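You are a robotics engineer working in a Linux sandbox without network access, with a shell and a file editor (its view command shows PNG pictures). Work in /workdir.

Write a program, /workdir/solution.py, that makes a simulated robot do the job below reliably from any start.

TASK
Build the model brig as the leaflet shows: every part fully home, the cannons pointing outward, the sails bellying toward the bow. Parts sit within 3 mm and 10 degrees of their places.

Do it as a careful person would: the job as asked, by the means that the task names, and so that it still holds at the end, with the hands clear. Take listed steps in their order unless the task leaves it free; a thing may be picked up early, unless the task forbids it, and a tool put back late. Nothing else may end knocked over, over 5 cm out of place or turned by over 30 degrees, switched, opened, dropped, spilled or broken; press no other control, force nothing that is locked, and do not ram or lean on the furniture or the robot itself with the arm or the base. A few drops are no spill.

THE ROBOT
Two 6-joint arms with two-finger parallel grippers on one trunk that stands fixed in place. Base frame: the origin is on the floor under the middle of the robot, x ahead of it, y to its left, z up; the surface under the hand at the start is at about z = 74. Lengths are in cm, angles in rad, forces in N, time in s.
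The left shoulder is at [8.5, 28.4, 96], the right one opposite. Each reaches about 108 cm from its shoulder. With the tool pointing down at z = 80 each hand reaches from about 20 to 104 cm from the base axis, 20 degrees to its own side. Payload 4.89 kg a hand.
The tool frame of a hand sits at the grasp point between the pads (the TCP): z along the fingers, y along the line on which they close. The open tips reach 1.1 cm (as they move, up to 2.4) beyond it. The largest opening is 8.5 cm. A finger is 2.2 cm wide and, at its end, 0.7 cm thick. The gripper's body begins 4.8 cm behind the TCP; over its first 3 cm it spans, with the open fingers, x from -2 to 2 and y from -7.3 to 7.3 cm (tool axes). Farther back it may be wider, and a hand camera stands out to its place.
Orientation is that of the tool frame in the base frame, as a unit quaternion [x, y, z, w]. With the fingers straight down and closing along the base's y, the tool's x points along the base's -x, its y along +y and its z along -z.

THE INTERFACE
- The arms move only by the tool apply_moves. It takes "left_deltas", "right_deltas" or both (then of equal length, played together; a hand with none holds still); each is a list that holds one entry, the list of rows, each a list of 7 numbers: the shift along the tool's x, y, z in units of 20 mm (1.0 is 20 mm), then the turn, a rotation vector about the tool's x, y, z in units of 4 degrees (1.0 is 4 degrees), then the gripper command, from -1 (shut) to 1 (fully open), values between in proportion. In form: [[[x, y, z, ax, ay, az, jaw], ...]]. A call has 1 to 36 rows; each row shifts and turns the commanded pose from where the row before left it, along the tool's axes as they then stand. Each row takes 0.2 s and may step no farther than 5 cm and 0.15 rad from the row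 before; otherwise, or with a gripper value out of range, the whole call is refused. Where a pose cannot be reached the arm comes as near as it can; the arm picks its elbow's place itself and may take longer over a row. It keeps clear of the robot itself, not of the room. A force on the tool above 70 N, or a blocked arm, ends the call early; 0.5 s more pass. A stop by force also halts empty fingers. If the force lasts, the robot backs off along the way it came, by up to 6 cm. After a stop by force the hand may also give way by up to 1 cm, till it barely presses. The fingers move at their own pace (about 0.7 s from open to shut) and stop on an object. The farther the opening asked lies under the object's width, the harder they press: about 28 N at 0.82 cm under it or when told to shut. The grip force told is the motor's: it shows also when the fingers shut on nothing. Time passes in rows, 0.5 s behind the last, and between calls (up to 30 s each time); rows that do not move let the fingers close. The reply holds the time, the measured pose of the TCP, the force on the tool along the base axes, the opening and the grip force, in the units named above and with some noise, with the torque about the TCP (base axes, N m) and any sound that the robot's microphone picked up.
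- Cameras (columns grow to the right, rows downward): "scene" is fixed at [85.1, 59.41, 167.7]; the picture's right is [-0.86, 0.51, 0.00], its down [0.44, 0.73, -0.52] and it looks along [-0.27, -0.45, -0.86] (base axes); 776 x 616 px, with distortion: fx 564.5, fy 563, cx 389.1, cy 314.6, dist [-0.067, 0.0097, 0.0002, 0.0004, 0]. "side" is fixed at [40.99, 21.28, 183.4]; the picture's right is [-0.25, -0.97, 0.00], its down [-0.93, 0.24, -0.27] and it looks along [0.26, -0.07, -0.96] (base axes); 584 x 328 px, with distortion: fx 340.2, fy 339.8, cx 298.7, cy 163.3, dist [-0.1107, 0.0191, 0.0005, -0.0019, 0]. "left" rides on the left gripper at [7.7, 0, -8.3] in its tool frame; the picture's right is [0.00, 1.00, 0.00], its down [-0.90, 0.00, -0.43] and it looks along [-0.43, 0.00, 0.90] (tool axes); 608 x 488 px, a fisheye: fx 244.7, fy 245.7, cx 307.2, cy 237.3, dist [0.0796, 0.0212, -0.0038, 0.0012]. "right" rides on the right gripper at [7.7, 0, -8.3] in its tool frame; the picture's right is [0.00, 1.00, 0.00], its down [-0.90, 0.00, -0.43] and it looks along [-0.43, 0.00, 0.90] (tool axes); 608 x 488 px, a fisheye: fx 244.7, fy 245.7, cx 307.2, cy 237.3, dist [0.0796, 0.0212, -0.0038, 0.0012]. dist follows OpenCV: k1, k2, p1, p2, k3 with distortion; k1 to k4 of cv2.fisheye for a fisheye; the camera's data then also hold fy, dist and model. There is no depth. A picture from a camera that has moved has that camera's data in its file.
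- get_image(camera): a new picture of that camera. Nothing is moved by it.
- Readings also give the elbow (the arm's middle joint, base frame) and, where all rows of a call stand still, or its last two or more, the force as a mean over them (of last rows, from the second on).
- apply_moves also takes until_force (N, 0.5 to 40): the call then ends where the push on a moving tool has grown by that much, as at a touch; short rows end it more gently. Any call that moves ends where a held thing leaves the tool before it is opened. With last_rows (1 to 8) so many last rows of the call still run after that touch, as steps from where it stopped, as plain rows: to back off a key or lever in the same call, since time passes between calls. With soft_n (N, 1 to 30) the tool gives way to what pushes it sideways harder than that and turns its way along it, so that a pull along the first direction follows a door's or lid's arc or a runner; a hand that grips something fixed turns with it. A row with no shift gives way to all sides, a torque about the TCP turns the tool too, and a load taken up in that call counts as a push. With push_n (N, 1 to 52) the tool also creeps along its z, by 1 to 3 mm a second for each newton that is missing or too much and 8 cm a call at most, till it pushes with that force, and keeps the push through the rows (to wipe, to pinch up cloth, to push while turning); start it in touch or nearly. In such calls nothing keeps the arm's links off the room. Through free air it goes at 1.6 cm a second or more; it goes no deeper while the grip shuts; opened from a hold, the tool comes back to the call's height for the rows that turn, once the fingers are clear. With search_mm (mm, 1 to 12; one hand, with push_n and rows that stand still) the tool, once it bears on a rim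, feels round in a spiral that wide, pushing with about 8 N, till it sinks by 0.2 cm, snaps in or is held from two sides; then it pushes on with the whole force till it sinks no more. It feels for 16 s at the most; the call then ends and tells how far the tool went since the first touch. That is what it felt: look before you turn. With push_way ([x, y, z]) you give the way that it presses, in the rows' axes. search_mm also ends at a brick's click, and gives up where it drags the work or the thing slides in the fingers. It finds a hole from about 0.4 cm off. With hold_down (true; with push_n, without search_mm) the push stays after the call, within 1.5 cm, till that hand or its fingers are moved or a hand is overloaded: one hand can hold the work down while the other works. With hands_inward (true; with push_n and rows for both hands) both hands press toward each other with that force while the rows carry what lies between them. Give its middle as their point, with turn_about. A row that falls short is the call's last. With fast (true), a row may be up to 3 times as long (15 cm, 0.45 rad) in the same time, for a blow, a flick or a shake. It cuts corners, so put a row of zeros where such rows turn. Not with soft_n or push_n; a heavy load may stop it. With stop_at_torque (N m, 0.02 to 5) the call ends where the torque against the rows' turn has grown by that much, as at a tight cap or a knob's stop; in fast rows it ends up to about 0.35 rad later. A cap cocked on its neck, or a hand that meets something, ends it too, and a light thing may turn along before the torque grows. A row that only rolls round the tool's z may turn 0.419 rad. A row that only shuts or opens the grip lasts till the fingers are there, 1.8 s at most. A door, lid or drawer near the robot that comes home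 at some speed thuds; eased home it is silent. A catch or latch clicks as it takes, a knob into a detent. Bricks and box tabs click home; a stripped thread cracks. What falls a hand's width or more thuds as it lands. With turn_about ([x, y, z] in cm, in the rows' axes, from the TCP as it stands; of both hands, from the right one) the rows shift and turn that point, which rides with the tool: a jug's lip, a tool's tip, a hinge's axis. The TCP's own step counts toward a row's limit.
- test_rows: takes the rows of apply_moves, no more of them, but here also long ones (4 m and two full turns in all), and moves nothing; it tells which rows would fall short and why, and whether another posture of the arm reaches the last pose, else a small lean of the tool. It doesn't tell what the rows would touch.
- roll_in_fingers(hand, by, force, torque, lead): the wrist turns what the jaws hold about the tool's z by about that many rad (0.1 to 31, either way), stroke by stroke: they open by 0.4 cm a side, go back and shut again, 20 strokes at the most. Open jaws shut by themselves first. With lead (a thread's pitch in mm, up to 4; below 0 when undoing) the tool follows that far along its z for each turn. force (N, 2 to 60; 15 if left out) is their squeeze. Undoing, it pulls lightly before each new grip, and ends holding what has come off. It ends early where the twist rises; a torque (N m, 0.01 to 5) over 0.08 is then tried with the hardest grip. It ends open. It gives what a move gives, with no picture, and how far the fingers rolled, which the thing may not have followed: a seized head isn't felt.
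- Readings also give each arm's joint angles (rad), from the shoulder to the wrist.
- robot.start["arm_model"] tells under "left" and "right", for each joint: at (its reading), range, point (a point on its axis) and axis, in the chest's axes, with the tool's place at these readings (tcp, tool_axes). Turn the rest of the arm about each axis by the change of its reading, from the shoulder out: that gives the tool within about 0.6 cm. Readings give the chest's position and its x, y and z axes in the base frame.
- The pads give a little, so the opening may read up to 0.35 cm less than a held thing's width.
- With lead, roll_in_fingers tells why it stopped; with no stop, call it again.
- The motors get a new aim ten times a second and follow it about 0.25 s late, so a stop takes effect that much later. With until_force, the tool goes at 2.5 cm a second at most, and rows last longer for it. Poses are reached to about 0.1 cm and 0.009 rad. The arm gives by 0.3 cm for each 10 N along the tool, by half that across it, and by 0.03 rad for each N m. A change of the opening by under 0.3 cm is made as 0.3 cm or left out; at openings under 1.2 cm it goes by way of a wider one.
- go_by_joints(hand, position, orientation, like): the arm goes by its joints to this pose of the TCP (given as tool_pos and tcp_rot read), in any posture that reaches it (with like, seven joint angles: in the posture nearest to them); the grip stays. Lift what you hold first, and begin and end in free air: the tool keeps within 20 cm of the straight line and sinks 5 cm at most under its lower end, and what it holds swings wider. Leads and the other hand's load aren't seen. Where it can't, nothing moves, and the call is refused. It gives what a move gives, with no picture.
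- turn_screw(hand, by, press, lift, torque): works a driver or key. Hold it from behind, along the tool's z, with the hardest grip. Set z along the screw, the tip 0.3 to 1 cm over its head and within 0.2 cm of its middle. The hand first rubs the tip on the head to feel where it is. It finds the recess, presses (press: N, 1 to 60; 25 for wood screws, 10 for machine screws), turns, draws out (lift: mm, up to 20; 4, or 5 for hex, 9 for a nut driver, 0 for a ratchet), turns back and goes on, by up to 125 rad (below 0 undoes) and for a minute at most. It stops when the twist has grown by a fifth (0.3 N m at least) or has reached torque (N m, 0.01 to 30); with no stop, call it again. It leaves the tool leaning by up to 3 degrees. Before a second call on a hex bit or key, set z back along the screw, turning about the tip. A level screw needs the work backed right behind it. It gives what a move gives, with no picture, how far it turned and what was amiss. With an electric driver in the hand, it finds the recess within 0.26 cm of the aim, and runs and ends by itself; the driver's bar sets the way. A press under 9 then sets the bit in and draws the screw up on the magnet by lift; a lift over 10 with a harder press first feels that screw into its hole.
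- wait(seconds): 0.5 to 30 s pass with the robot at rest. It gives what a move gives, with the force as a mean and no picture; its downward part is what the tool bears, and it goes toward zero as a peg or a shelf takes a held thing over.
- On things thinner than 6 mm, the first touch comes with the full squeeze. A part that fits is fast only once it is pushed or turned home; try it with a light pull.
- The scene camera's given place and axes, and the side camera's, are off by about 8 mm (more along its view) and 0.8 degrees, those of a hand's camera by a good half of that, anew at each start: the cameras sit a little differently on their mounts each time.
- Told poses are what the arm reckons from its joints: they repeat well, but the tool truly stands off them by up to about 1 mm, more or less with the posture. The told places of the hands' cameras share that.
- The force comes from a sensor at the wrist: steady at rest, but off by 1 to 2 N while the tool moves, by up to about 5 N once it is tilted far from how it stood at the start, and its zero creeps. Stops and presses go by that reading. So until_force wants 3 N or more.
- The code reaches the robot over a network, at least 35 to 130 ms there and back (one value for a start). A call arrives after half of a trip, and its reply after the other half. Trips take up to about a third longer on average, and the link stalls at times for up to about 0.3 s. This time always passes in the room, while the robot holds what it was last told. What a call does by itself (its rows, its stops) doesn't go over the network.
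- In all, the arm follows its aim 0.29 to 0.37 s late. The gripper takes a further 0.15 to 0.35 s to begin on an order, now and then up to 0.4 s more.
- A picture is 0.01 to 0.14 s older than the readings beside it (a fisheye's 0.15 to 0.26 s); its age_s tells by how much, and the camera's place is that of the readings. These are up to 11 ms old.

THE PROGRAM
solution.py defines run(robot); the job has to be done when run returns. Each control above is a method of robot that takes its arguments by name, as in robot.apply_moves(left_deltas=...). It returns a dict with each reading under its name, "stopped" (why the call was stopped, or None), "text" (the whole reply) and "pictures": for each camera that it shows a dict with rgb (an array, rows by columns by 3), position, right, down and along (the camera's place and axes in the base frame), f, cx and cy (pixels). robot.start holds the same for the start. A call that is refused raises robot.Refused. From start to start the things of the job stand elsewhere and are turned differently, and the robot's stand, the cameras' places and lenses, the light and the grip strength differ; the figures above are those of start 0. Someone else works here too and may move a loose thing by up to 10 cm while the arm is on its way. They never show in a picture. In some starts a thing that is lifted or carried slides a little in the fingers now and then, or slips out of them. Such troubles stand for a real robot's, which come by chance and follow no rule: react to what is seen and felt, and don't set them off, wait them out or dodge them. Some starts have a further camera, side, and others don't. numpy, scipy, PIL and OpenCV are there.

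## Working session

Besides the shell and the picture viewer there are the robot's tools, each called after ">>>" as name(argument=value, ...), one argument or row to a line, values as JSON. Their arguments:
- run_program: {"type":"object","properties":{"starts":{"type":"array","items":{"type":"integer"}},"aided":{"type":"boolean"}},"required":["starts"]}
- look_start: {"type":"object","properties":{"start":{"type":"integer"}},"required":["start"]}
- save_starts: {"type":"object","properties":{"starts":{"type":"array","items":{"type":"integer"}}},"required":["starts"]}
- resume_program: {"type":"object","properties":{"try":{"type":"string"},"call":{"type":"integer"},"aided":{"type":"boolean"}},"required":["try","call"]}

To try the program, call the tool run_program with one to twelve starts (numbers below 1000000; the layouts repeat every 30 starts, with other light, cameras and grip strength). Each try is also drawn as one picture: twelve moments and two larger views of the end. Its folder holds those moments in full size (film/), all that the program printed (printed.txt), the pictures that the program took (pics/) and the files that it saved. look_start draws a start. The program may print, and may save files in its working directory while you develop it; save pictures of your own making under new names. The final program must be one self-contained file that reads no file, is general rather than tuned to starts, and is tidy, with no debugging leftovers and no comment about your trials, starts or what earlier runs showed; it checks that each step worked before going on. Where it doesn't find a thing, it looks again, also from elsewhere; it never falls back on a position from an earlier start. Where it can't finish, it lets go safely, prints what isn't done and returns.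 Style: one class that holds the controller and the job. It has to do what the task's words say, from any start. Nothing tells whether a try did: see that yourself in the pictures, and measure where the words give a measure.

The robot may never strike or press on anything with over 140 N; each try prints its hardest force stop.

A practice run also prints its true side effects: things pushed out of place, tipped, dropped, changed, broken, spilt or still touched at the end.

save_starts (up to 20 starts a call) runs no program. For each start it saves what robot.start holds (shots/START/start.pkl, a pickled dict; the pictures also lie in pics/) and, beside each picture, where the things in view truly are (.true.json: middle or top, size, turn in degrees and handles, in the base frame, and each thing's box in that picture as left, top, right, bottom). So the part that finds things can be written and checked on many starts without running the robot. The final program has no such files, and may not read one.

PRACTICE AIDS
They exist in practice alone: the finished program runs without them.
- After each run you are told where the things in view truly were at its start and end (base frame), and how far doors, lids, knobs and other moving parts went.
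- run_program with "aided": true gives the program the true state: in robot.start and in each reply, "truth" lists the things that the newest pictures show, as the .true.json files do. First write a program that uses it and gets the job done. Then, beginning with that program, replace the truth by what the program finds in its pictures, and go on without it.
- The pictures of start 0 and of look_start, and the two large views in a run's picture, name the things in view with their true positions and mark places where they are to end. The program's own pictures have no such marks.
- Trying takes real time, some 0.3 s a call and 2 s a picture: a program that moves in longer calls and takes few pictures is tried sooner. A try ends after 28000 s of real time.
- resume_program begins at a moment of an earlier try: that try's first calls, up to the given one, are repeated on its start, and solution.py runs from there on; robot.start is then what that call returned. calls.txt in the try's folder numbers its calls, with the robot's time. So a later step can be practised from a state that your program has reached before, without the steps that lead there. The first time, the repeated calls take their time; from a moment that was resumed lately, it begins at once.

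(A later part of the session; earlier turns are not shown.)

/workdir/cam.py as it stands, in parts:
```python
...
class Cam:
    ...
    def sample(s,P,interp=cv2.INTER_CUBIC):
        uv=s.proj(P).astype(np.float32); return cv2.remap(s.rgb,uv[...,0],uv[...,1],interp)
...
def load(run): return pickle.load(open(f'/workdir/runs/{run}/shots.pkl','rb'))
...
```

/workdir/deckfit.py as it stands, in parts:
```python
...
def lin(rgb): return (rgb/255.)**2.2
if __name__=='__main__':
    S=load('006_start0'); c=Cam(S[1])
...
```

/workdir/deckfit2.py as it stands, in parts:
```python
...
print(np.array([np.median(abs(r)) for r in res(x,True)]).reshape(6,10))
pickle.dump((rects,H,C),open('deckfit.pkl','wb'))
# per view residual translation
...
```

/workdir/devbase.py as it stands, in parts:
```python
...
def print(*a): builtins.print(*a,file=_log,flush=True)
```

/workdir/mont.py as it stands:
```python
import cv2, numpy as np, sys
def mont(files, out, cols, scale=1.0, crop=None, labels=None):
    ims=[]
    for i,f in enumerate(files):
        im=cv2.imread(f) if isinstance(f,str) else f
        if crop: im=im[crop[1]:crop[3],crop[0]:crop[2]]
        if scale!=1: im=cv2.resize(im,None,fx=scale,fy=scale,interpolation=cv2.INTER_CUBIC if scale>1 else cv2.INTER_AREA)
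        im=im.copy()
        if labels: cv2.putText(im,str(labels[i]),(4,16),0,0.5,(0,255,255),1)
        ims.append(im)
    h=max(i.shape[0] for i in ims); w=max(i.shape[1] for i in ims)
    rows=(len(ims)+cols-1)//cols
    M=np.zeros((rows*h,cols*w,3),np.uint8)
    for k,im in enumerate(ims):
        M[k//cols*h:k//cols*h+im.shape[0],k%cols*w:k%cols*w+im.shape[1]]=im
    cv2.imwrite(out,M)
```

View /workdir/v/m1.png

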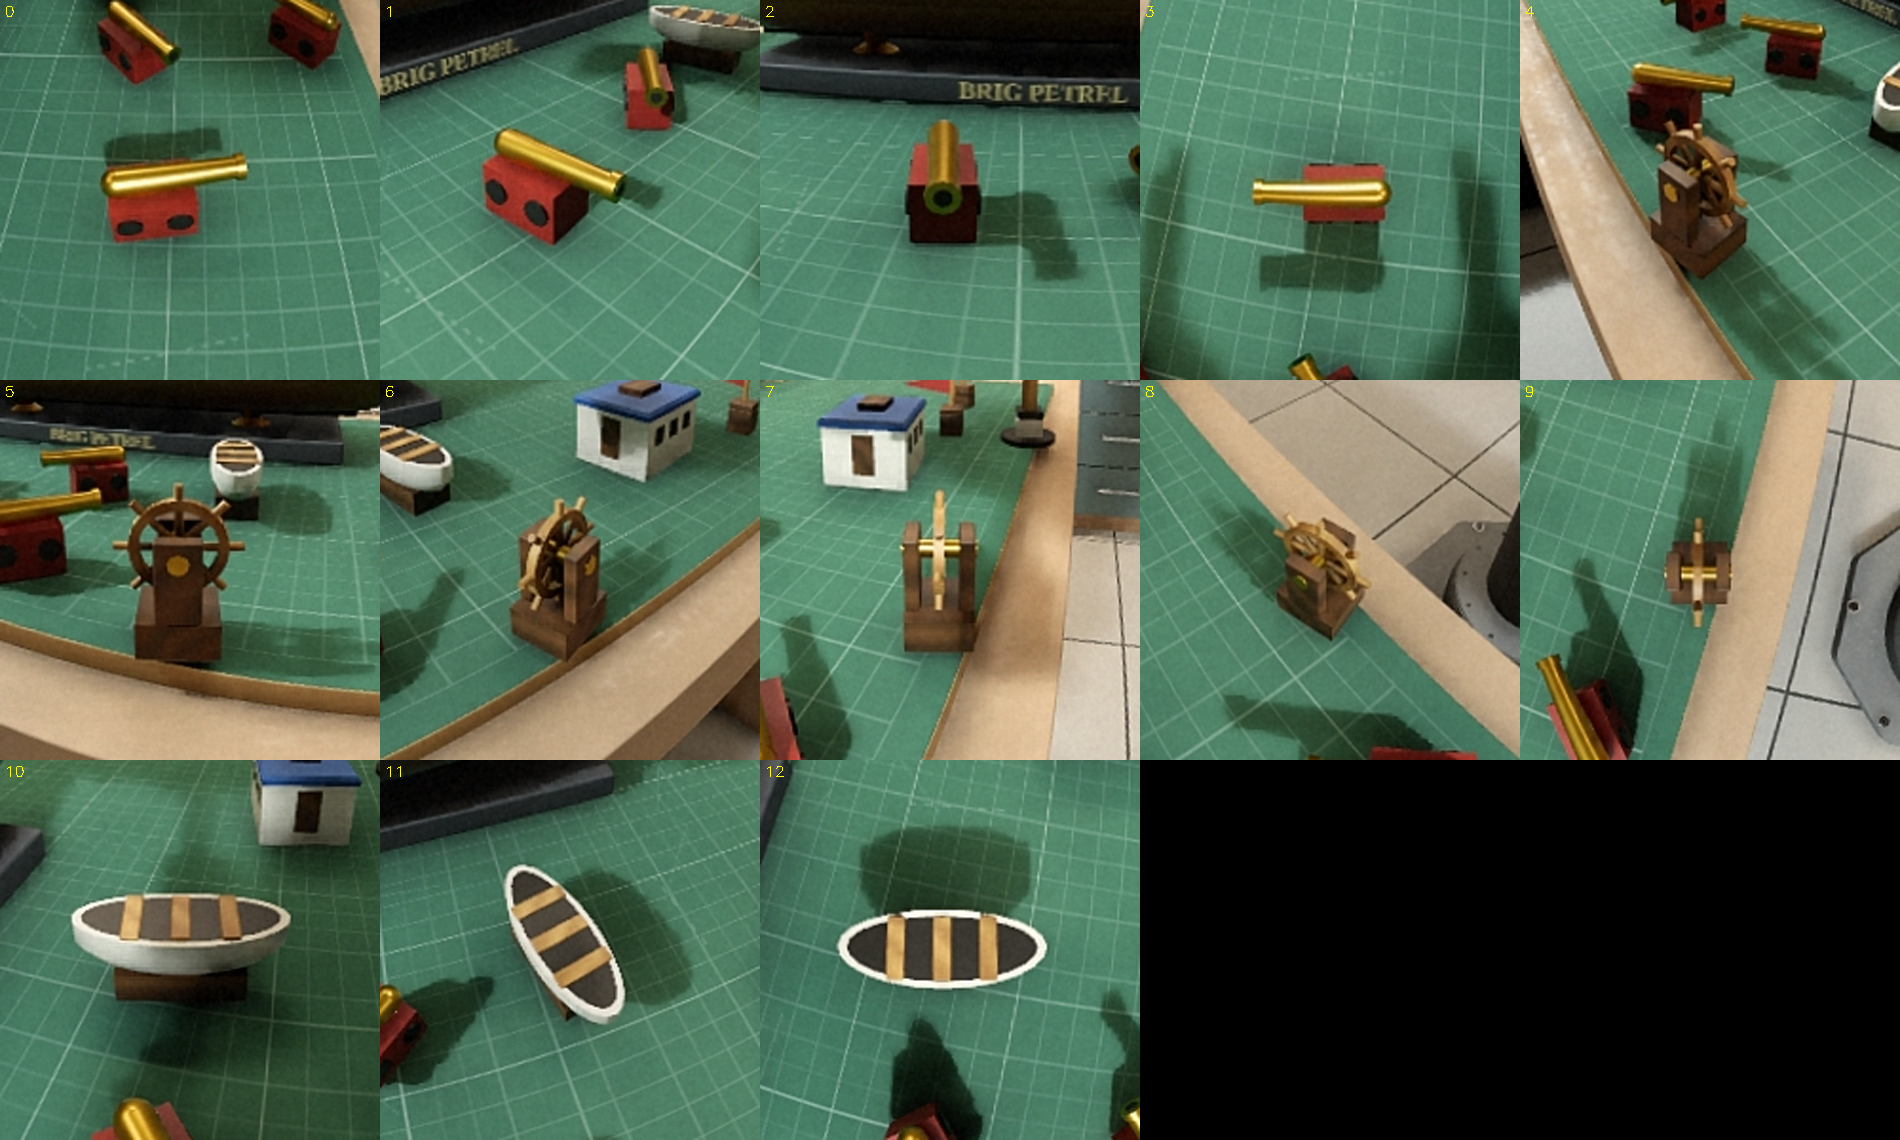

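View /workdir/v/m2.png

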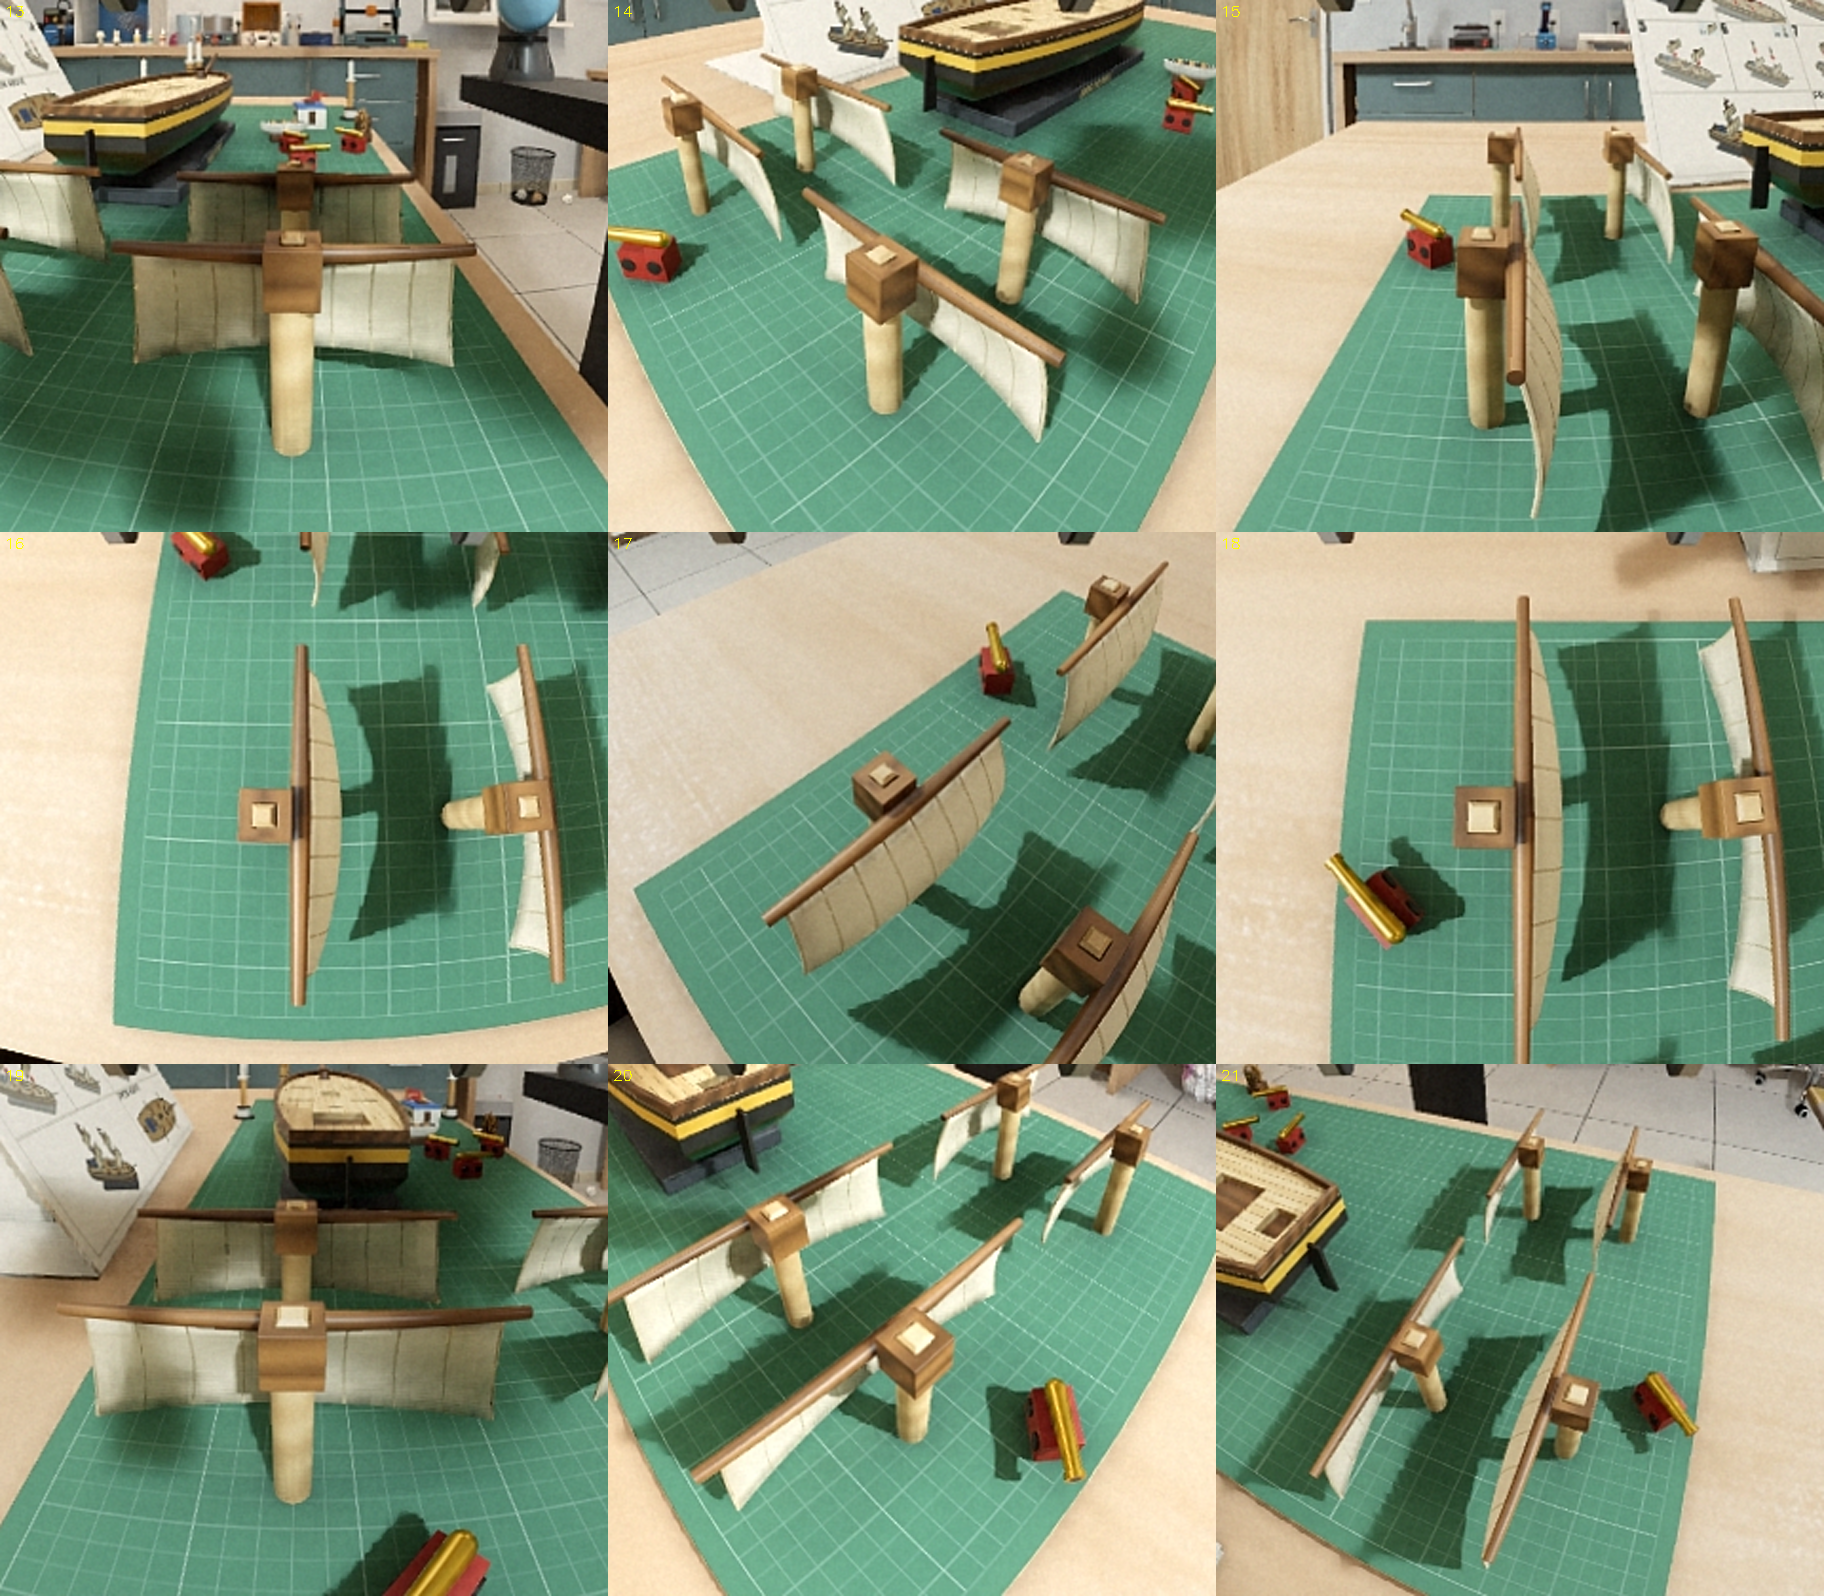

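View /workdir/v/m3.png

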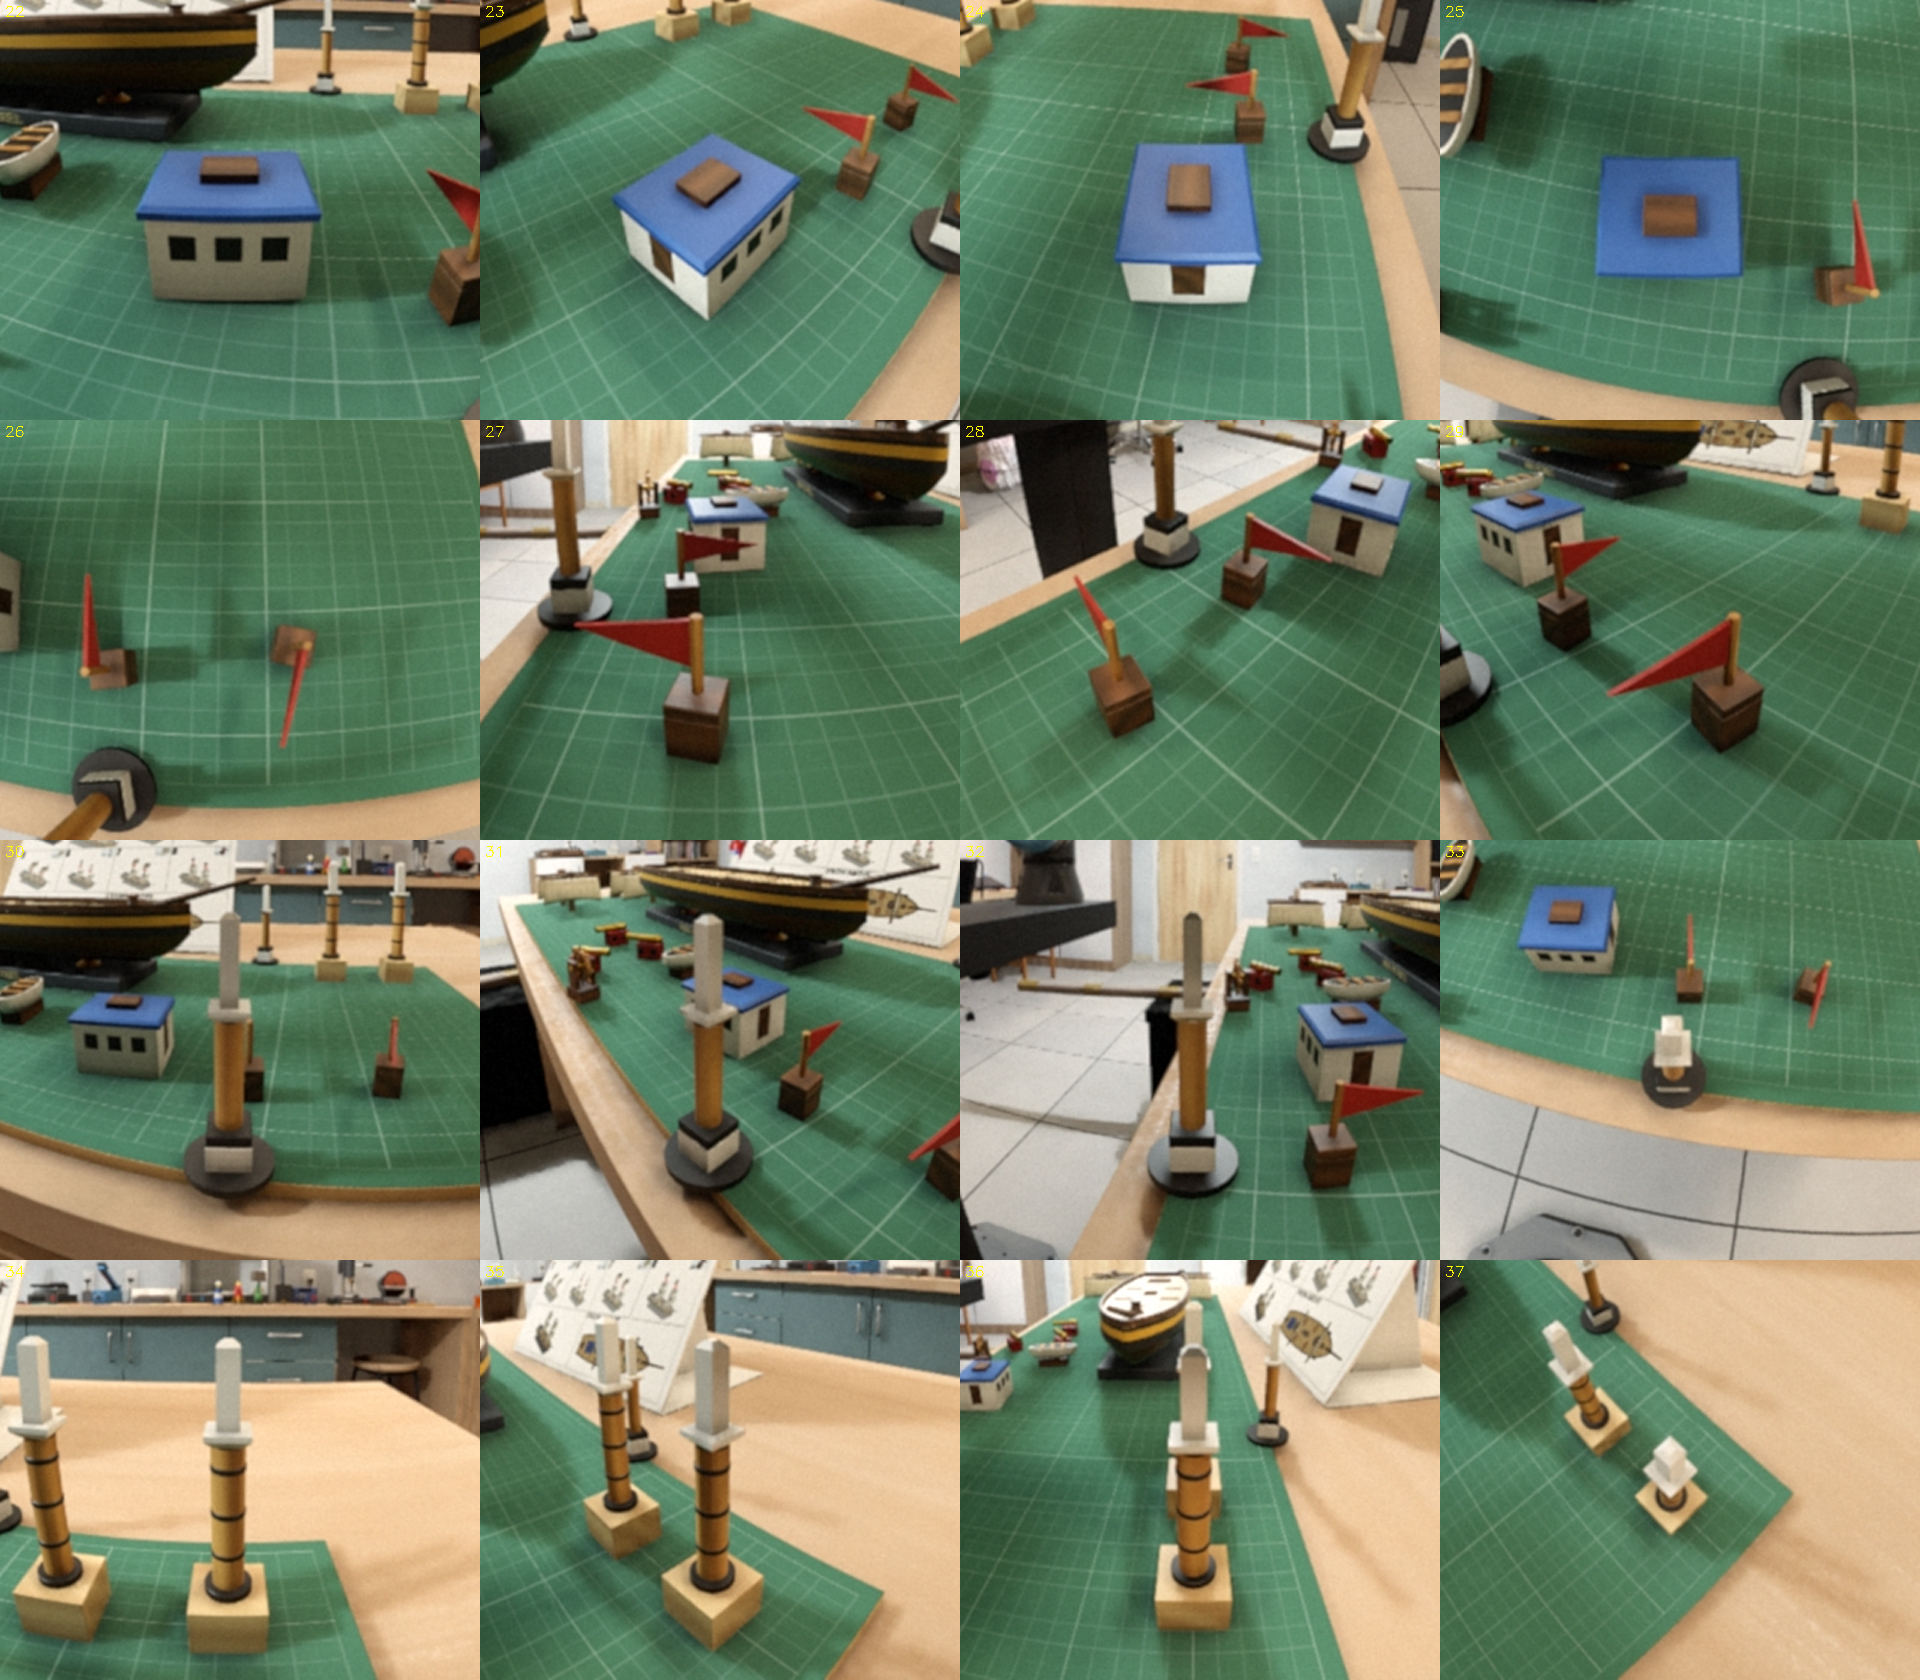

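```bash
cd /workdir; cat > meas.py <<'E'
from cam import *
from mont import mont
rects,H,C=pickle.load(open('deckfit.pkl','rb'))
S=load('007_start0')
cams=[Cam(s,C[int(s['cam']=='right')]) for s in S]
def plane(i,o,yaw,ax,off,ur,vr,sc=90):
    """ax: 'x' -> plane x=off (u=y,v=z); 'y' -> plane y=off (u=x); 'z'"""
    v,u=np.mgrid[vr[1]:vr[0]:-1/sc,ur[0]:ur[1]:1/sc]; k=np.full_like(u,off)
    P={'x':np.stack([k,u,v],-1),'y':np.stack([u,k,v],-1),'z':np.stack([u,v,k],-1)}[ax]
    im=cams[i].sample(P@Rot.from_euler('z',yaw,degrees=True).as_matrix().T+o)[...,::-1].copy()
    im=(255*(im/255.)**0.8).astype(np.uint8)
    ov=im.copy()
    for a in np.arange(np.ceil(ur[0]*2)/2,ur[1],0.5):
        x=int(round((a-ur[0])*sc)); cv2.line(ov,(x,0),(x,9999),(255,255,0),1)
        if a%1==0: cv2.putText(im,'%d'%a,(x+2,im.shape[0]-4),0,0.45,(0,255,255),1)
    for b in np.arange(np.ceil(vr[0]*2)/2,vr[1],0.5):
        y=int(round((vr[1]-b)*sc)); cv2.line(ov,(0,y),(9999,y),(255,255,0),1)
        if b%1==0: cv2.putText(im,'%d'%b,(2,y-2),0,0.45,(0,255,255),1)
    return cv2.addWeighted(im,0.7,ov,0.3,0)
def row(ims):
    h=max(i.shape[0] for i in ims); return np.hstack([np.pad(i,((0,h-i.shape[0]),(0,4),(0,0))) for i in ims])
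def col(ims):
    w=max(i.shape[1] for i in ims); return np.vstack([np.pad(i,((0,4),(0,w-i.shape[1]),(0,0))) for i in ims])
if __name__=='__main__':
    ca=([55.7,14.4,74.8],-81); he=([48.9,1.1,74.8],16); bo=([58.7,1.5,74.8],12); ho=([55.4,-9.2,74.8],99); pe=([54.8,-16.3,74.8],10)
    im=col([row([plane(0,*ca,'x',-0.75,(-3,2),(-.5,3)),plane(0,*ca,'x',0,(-3,2),(-.5,3)),plane(3,*ca,'z',2,(-1.5,1.5),(-3,1.5)),plane(2,*ca,'y',-1.15,(-1.5,1.5),(-.5,3))]),
      row([plane(5,*he,'x',-0.85,(-2,2),(-.5,4.5)),plane(5,*he,'x',0,(-2,2),(-.5,4.5)),plane(7,*he,'y',0.5,(-1.5,1.5),(-.5,4.5)),plane(10,*bo,'y',0.9,(-3.5,3.5),(-.5,3))]),
      row([plane(22,*ho,'y',1.95,(-3,3),(-.5,4.5)),plane(24,*ho,'x',2.25,(-2.5,2.5),(-.5,4.5)),plane(12,*bo,'z',2.4,(-3.5,3.5),(-1.5,1.5))])])
    cv2.imwrite('v/m1.png',im)
E
python3 meas.py
```

```text
(no output)
```

View /workdir/v/m1.png

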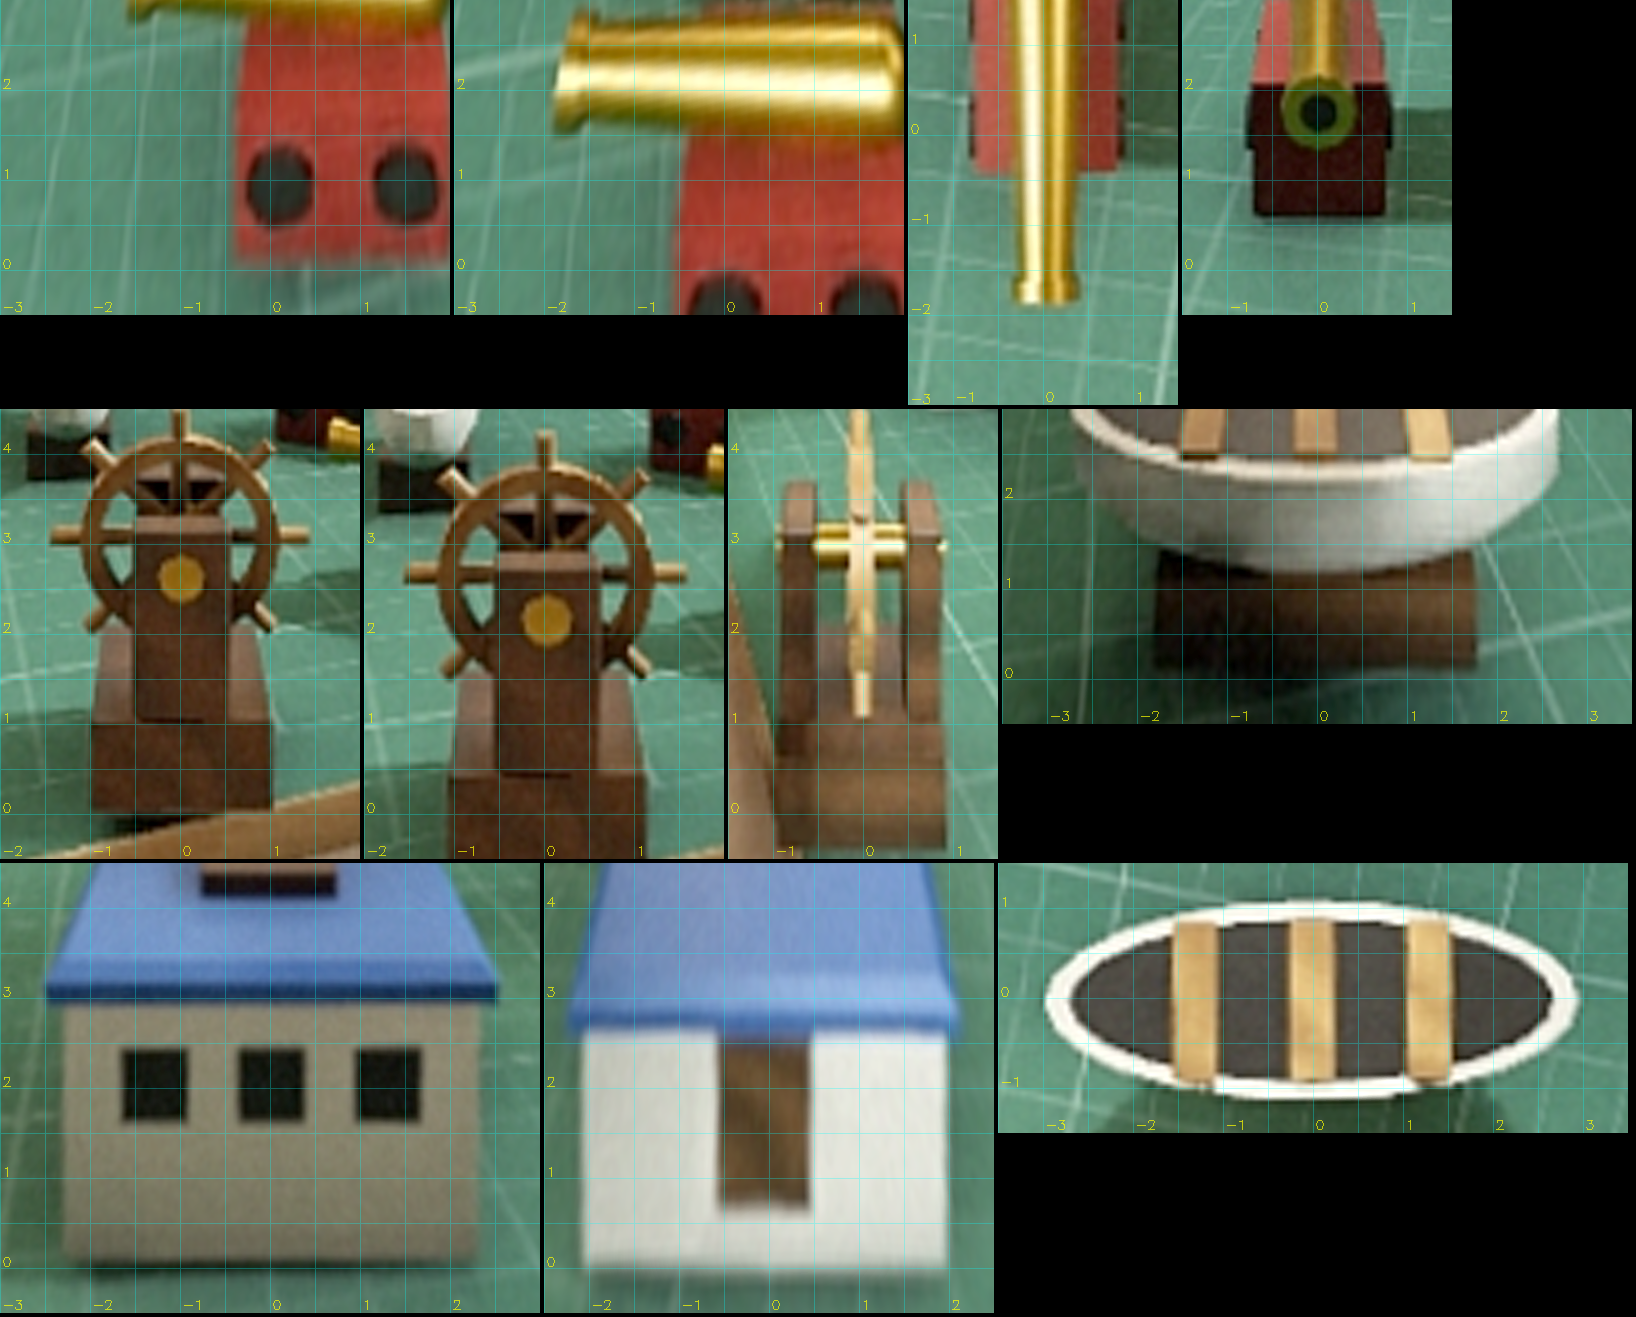

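```bash
cd /workdir; cat > meas2.py <<'E'
from meas import *
pe=([54.8,-16.3,74.8],10); tm=([48.6,-16.5,74.8],10); ma=([76,-29,74.8],0); ns=([57,47,74.8],-90); ws=([73,47,74.8],-90)
k=dict(sc=64)
im=col([row([plane(32,*tm,'y',0,(-2,2),(-.7,10),**k),plane(32,*tm,'y',-0.8,(-2,2),(-.7,10),**k),plane(30,*tm,'x',0,(-2,2),(-.7,10),**k),plane(34,*ma,'x',0,(-2,2),(-.7,12.5),**k),plane(34,*ma,'x',-1.5,(-2,2),(-.7,4),**k),plane(32,*pe,'y',0,(-2.5,2.5),(-.7,4.5),**k)]),
 row([plane(13,*ns,'x',0.9,(-6,6),(0,7.5),**k),plane(15,*ns,'y',0,(-1.5,3),(-.5,7.5),**k),plane(16,*ns,'z',6.9,(-1.5,3),(-2,6),**k),plane(18,*ws,'z',6.9,(-1.5,3),(-2,7.6),**k)])])
cv2.imwrite('v/m1.png',im)
E
python3 meas2.py
```

```text
(no output)
```

View /workdir/v/m1.png

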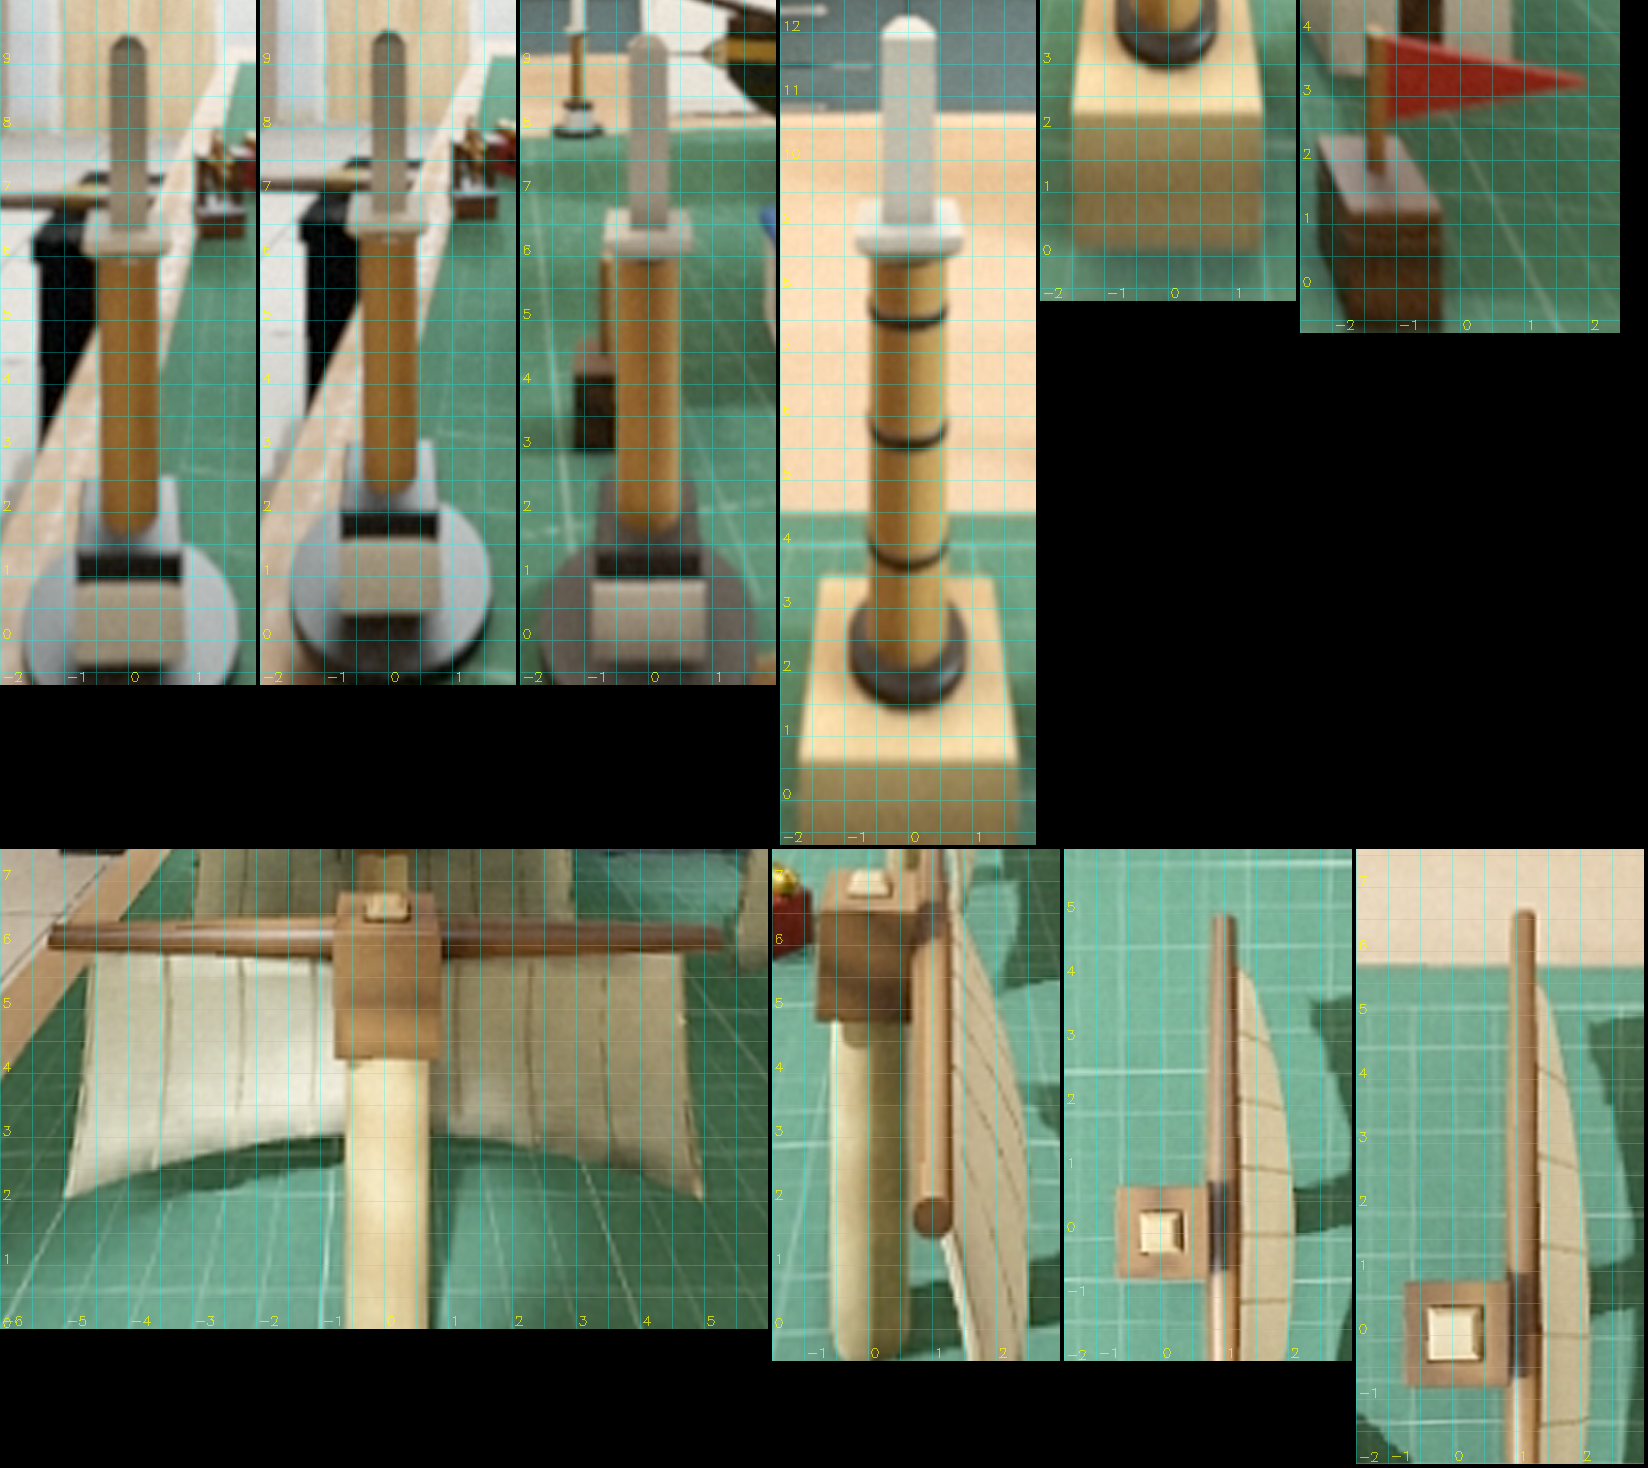

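```bash
cd /workdir; python3 - <<'E'
from cam import *
from mont import mont
import json
ims=[]
np.set_printoptions(linewidth=200)
for s in range(40):
    d=pickle.load(open(f'shots/{s}/start.pkl','rb'))
    T=json.load(open(f'shots/{s}/pics/000_scene.true.json'))['things']+json.load(open(f'shots/{s}/pics/000_right.true.json'))['things']
    m=max((t['centre'] for t in T if t['name']=='thick mast'),key=lambda c:c[1])
    o=np.array([m[0]-6,m[1]+33.6,0])
    out=[]
    for h in ('left','right'):
        c=Cam(d['pictures'][h]); 
        def med(x0,x1,y0,y1,z):
            x,y=np.mgrid[x0:x1:0.3,y0:y1:0.3]; return np.median(c.sample(np.stack([x,y,x*0+z],-1)+o).reshape(-1,3),0).astype(int)
        out+=[med(-4,3,-10,12,82.1),med(-20,-8,-40,35,74.8)]
        if h=='right': ims.append(d['pictures'][h]['rgb'][60:360,60:560,::-1])
    if s%2==0: print(s,o[:2],*out,d['pictures']['left']['rgb'].shape,d['pictures']['left']['f'],d['pictures']['right']['f'],d['left_tool_pos'],d['right_tool_pos'])
mont(ims[:30],'v/m1.png',5,0.76,labels=range(40))
E
```

```text
0 [70.  11.6] [178 154 107] [58 94 72] [234 205 150] [ 76 121  95] (488, 608, 3) 244.7 244.7 [50.15, 36.45, 105.86] [55.39, -8.7, 108.27]
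2 [70.  -3.4] [230 201 152] [ 75 122  98] [228 207 162] [ 86 137 111] (488, 608, 3) 244.7 244.7 [54.82, 11.69, 104.01] [58.25, -29.3, 103.83]
4 [70.   6.6] [254 254 233] [116 178 147] [219 201 163] [ 84 132 112] (488, 608, 3) 244.7 244.7 [65.16, 25.36, 107.0] [51.57, -21.92, 111.19]
6 [75.  -3.4] [239 213 163] [ 89 137 110] [253 235 186] [102 151 118] (488, 608, 3) 244.7 244.7 [53.33, 17.01, 108.93] [60.7, -34.87, 112.43]
8 [70.  11.6] [235 210 167] [ 86 132 107] [253 233 188] [103 151 119] (488, 608, 3) 244.7 244.7 [57.45, 28.66, 108.69] [52.95, -18.23, 103.34]
10 [60.  11.6] [236 207 152] [ 82 133 104] [180 154 113] [ 67 102  80] (488, 608, 3) 244.7 244.7 [52.48, 33.0, 103.85] [53.13, -18.03, 107.04]
12 [70.   6.6] [220 202 156] [ 73 122  99] [229 207 164] [ 88 136 111] (488, 608, 3) 244.7 244.7 [53.25, 26.9, 109.5] [52.38, -20.05, 113.16]
14 [70.  11.6] [215 187 138] [ 70 115  89] [210 183 136] [ 71 113  88] (488, 608, 3) 244.7 244.7 [59.6, 22.89, 106.24] [58.3, -20.55, 103.33]
16 [80.   6.6] [206 183 130] [ 67 112  84] [218 197 145] [ 72 117  89] (488, 608, 3) 244.7 244.7 [56.75, 18.34, 109.83] [63.29, -31.81, 112.31]
18 [70.   1.6] [156 131  94] [55 92 75] [180 157 117] [ 68 111  92] (488, 608, 3) 244.7 244.7 [60.13, 26.69, 103.99] [63.54, -30.05, 110.78]
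20 [65.  16.6] [212 187 140] [ 68 113  90] [253 237 179] [ 98 157 126] (488, 608, 3) 244.7 244.7 [55.12, 42.7, 112.49] [55.28, -9.18, 110.41]
22 [80.   6.6] [213 192 145] [ 70 120  97] [205 182 140] [ 70 115  94] (488, 608, 3) 244.7 244.7 [53.03, 18.1, 104.05] [63.53, -29.94, 104.8]
24 [65.   6.6] [200 182 139] [ 65 110  89] [196 178 141] [ 62 106  85] (488, 608, 3) 244.7 244.7 [61.57, 35.83, 112.2] [65.9, -20.59, 104.26]
26 [70.   1.6] [253 237 185] [ 99 151 121] [236 220 178] [ 97 145 116] (488, 608, 3) 244.7 244.7 [52.53, 19.56, 107.49] [51.9, -21.07, 106.82]
28 [75.  -3.4] [216 190 144] [ 71 117  95] [230 211 169] [ 86 136 114] (488, 608, 3) 244.7 244.7 [54.53, 13.04, 109.05] [48.13, -39.52, 109.32]
30 [70.  11.6] [197 162 114] [65 99 75] [169 144  97] [57 92 71] (488, 608, 3) 244.7 244.7 [59.66, 44.51, 105.0] [64.71, -20.85, 103.13]
32 [70.  -3.4] [232 192 144] [ 85 123  95] [206 189 144] [ 76 123  99] (488, 608, 3) 244.7 244.7 [53.67, 16.11, 110.2] [54.42, -34.62, 108.16]
34 [70.   6.6] [227 197 152] [ 92 135 108] [250 225 182] [108 155 127] (488, 608, 3) 244.7 244.7 [65.15, 29.59, 103.26] [59.09, -23.81, 112.66]
36 [75.  -3.4] [170 144 106] [ 68 108  87] [219 199 154] [ 69 112  89] (488, 608, 3) 244.7 244.7 [54.37, 13.7, 104.68] [56.14, -33.15, 111.28]
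38 [70.  11.6] [184 169 129] [ 57 100  81] [197 183 143] [ 70 115  93] (488, 608, 3) 244.7 244.7 [56.78, 28.89, 104.28] [53.19, -17.7, 109.27]
```

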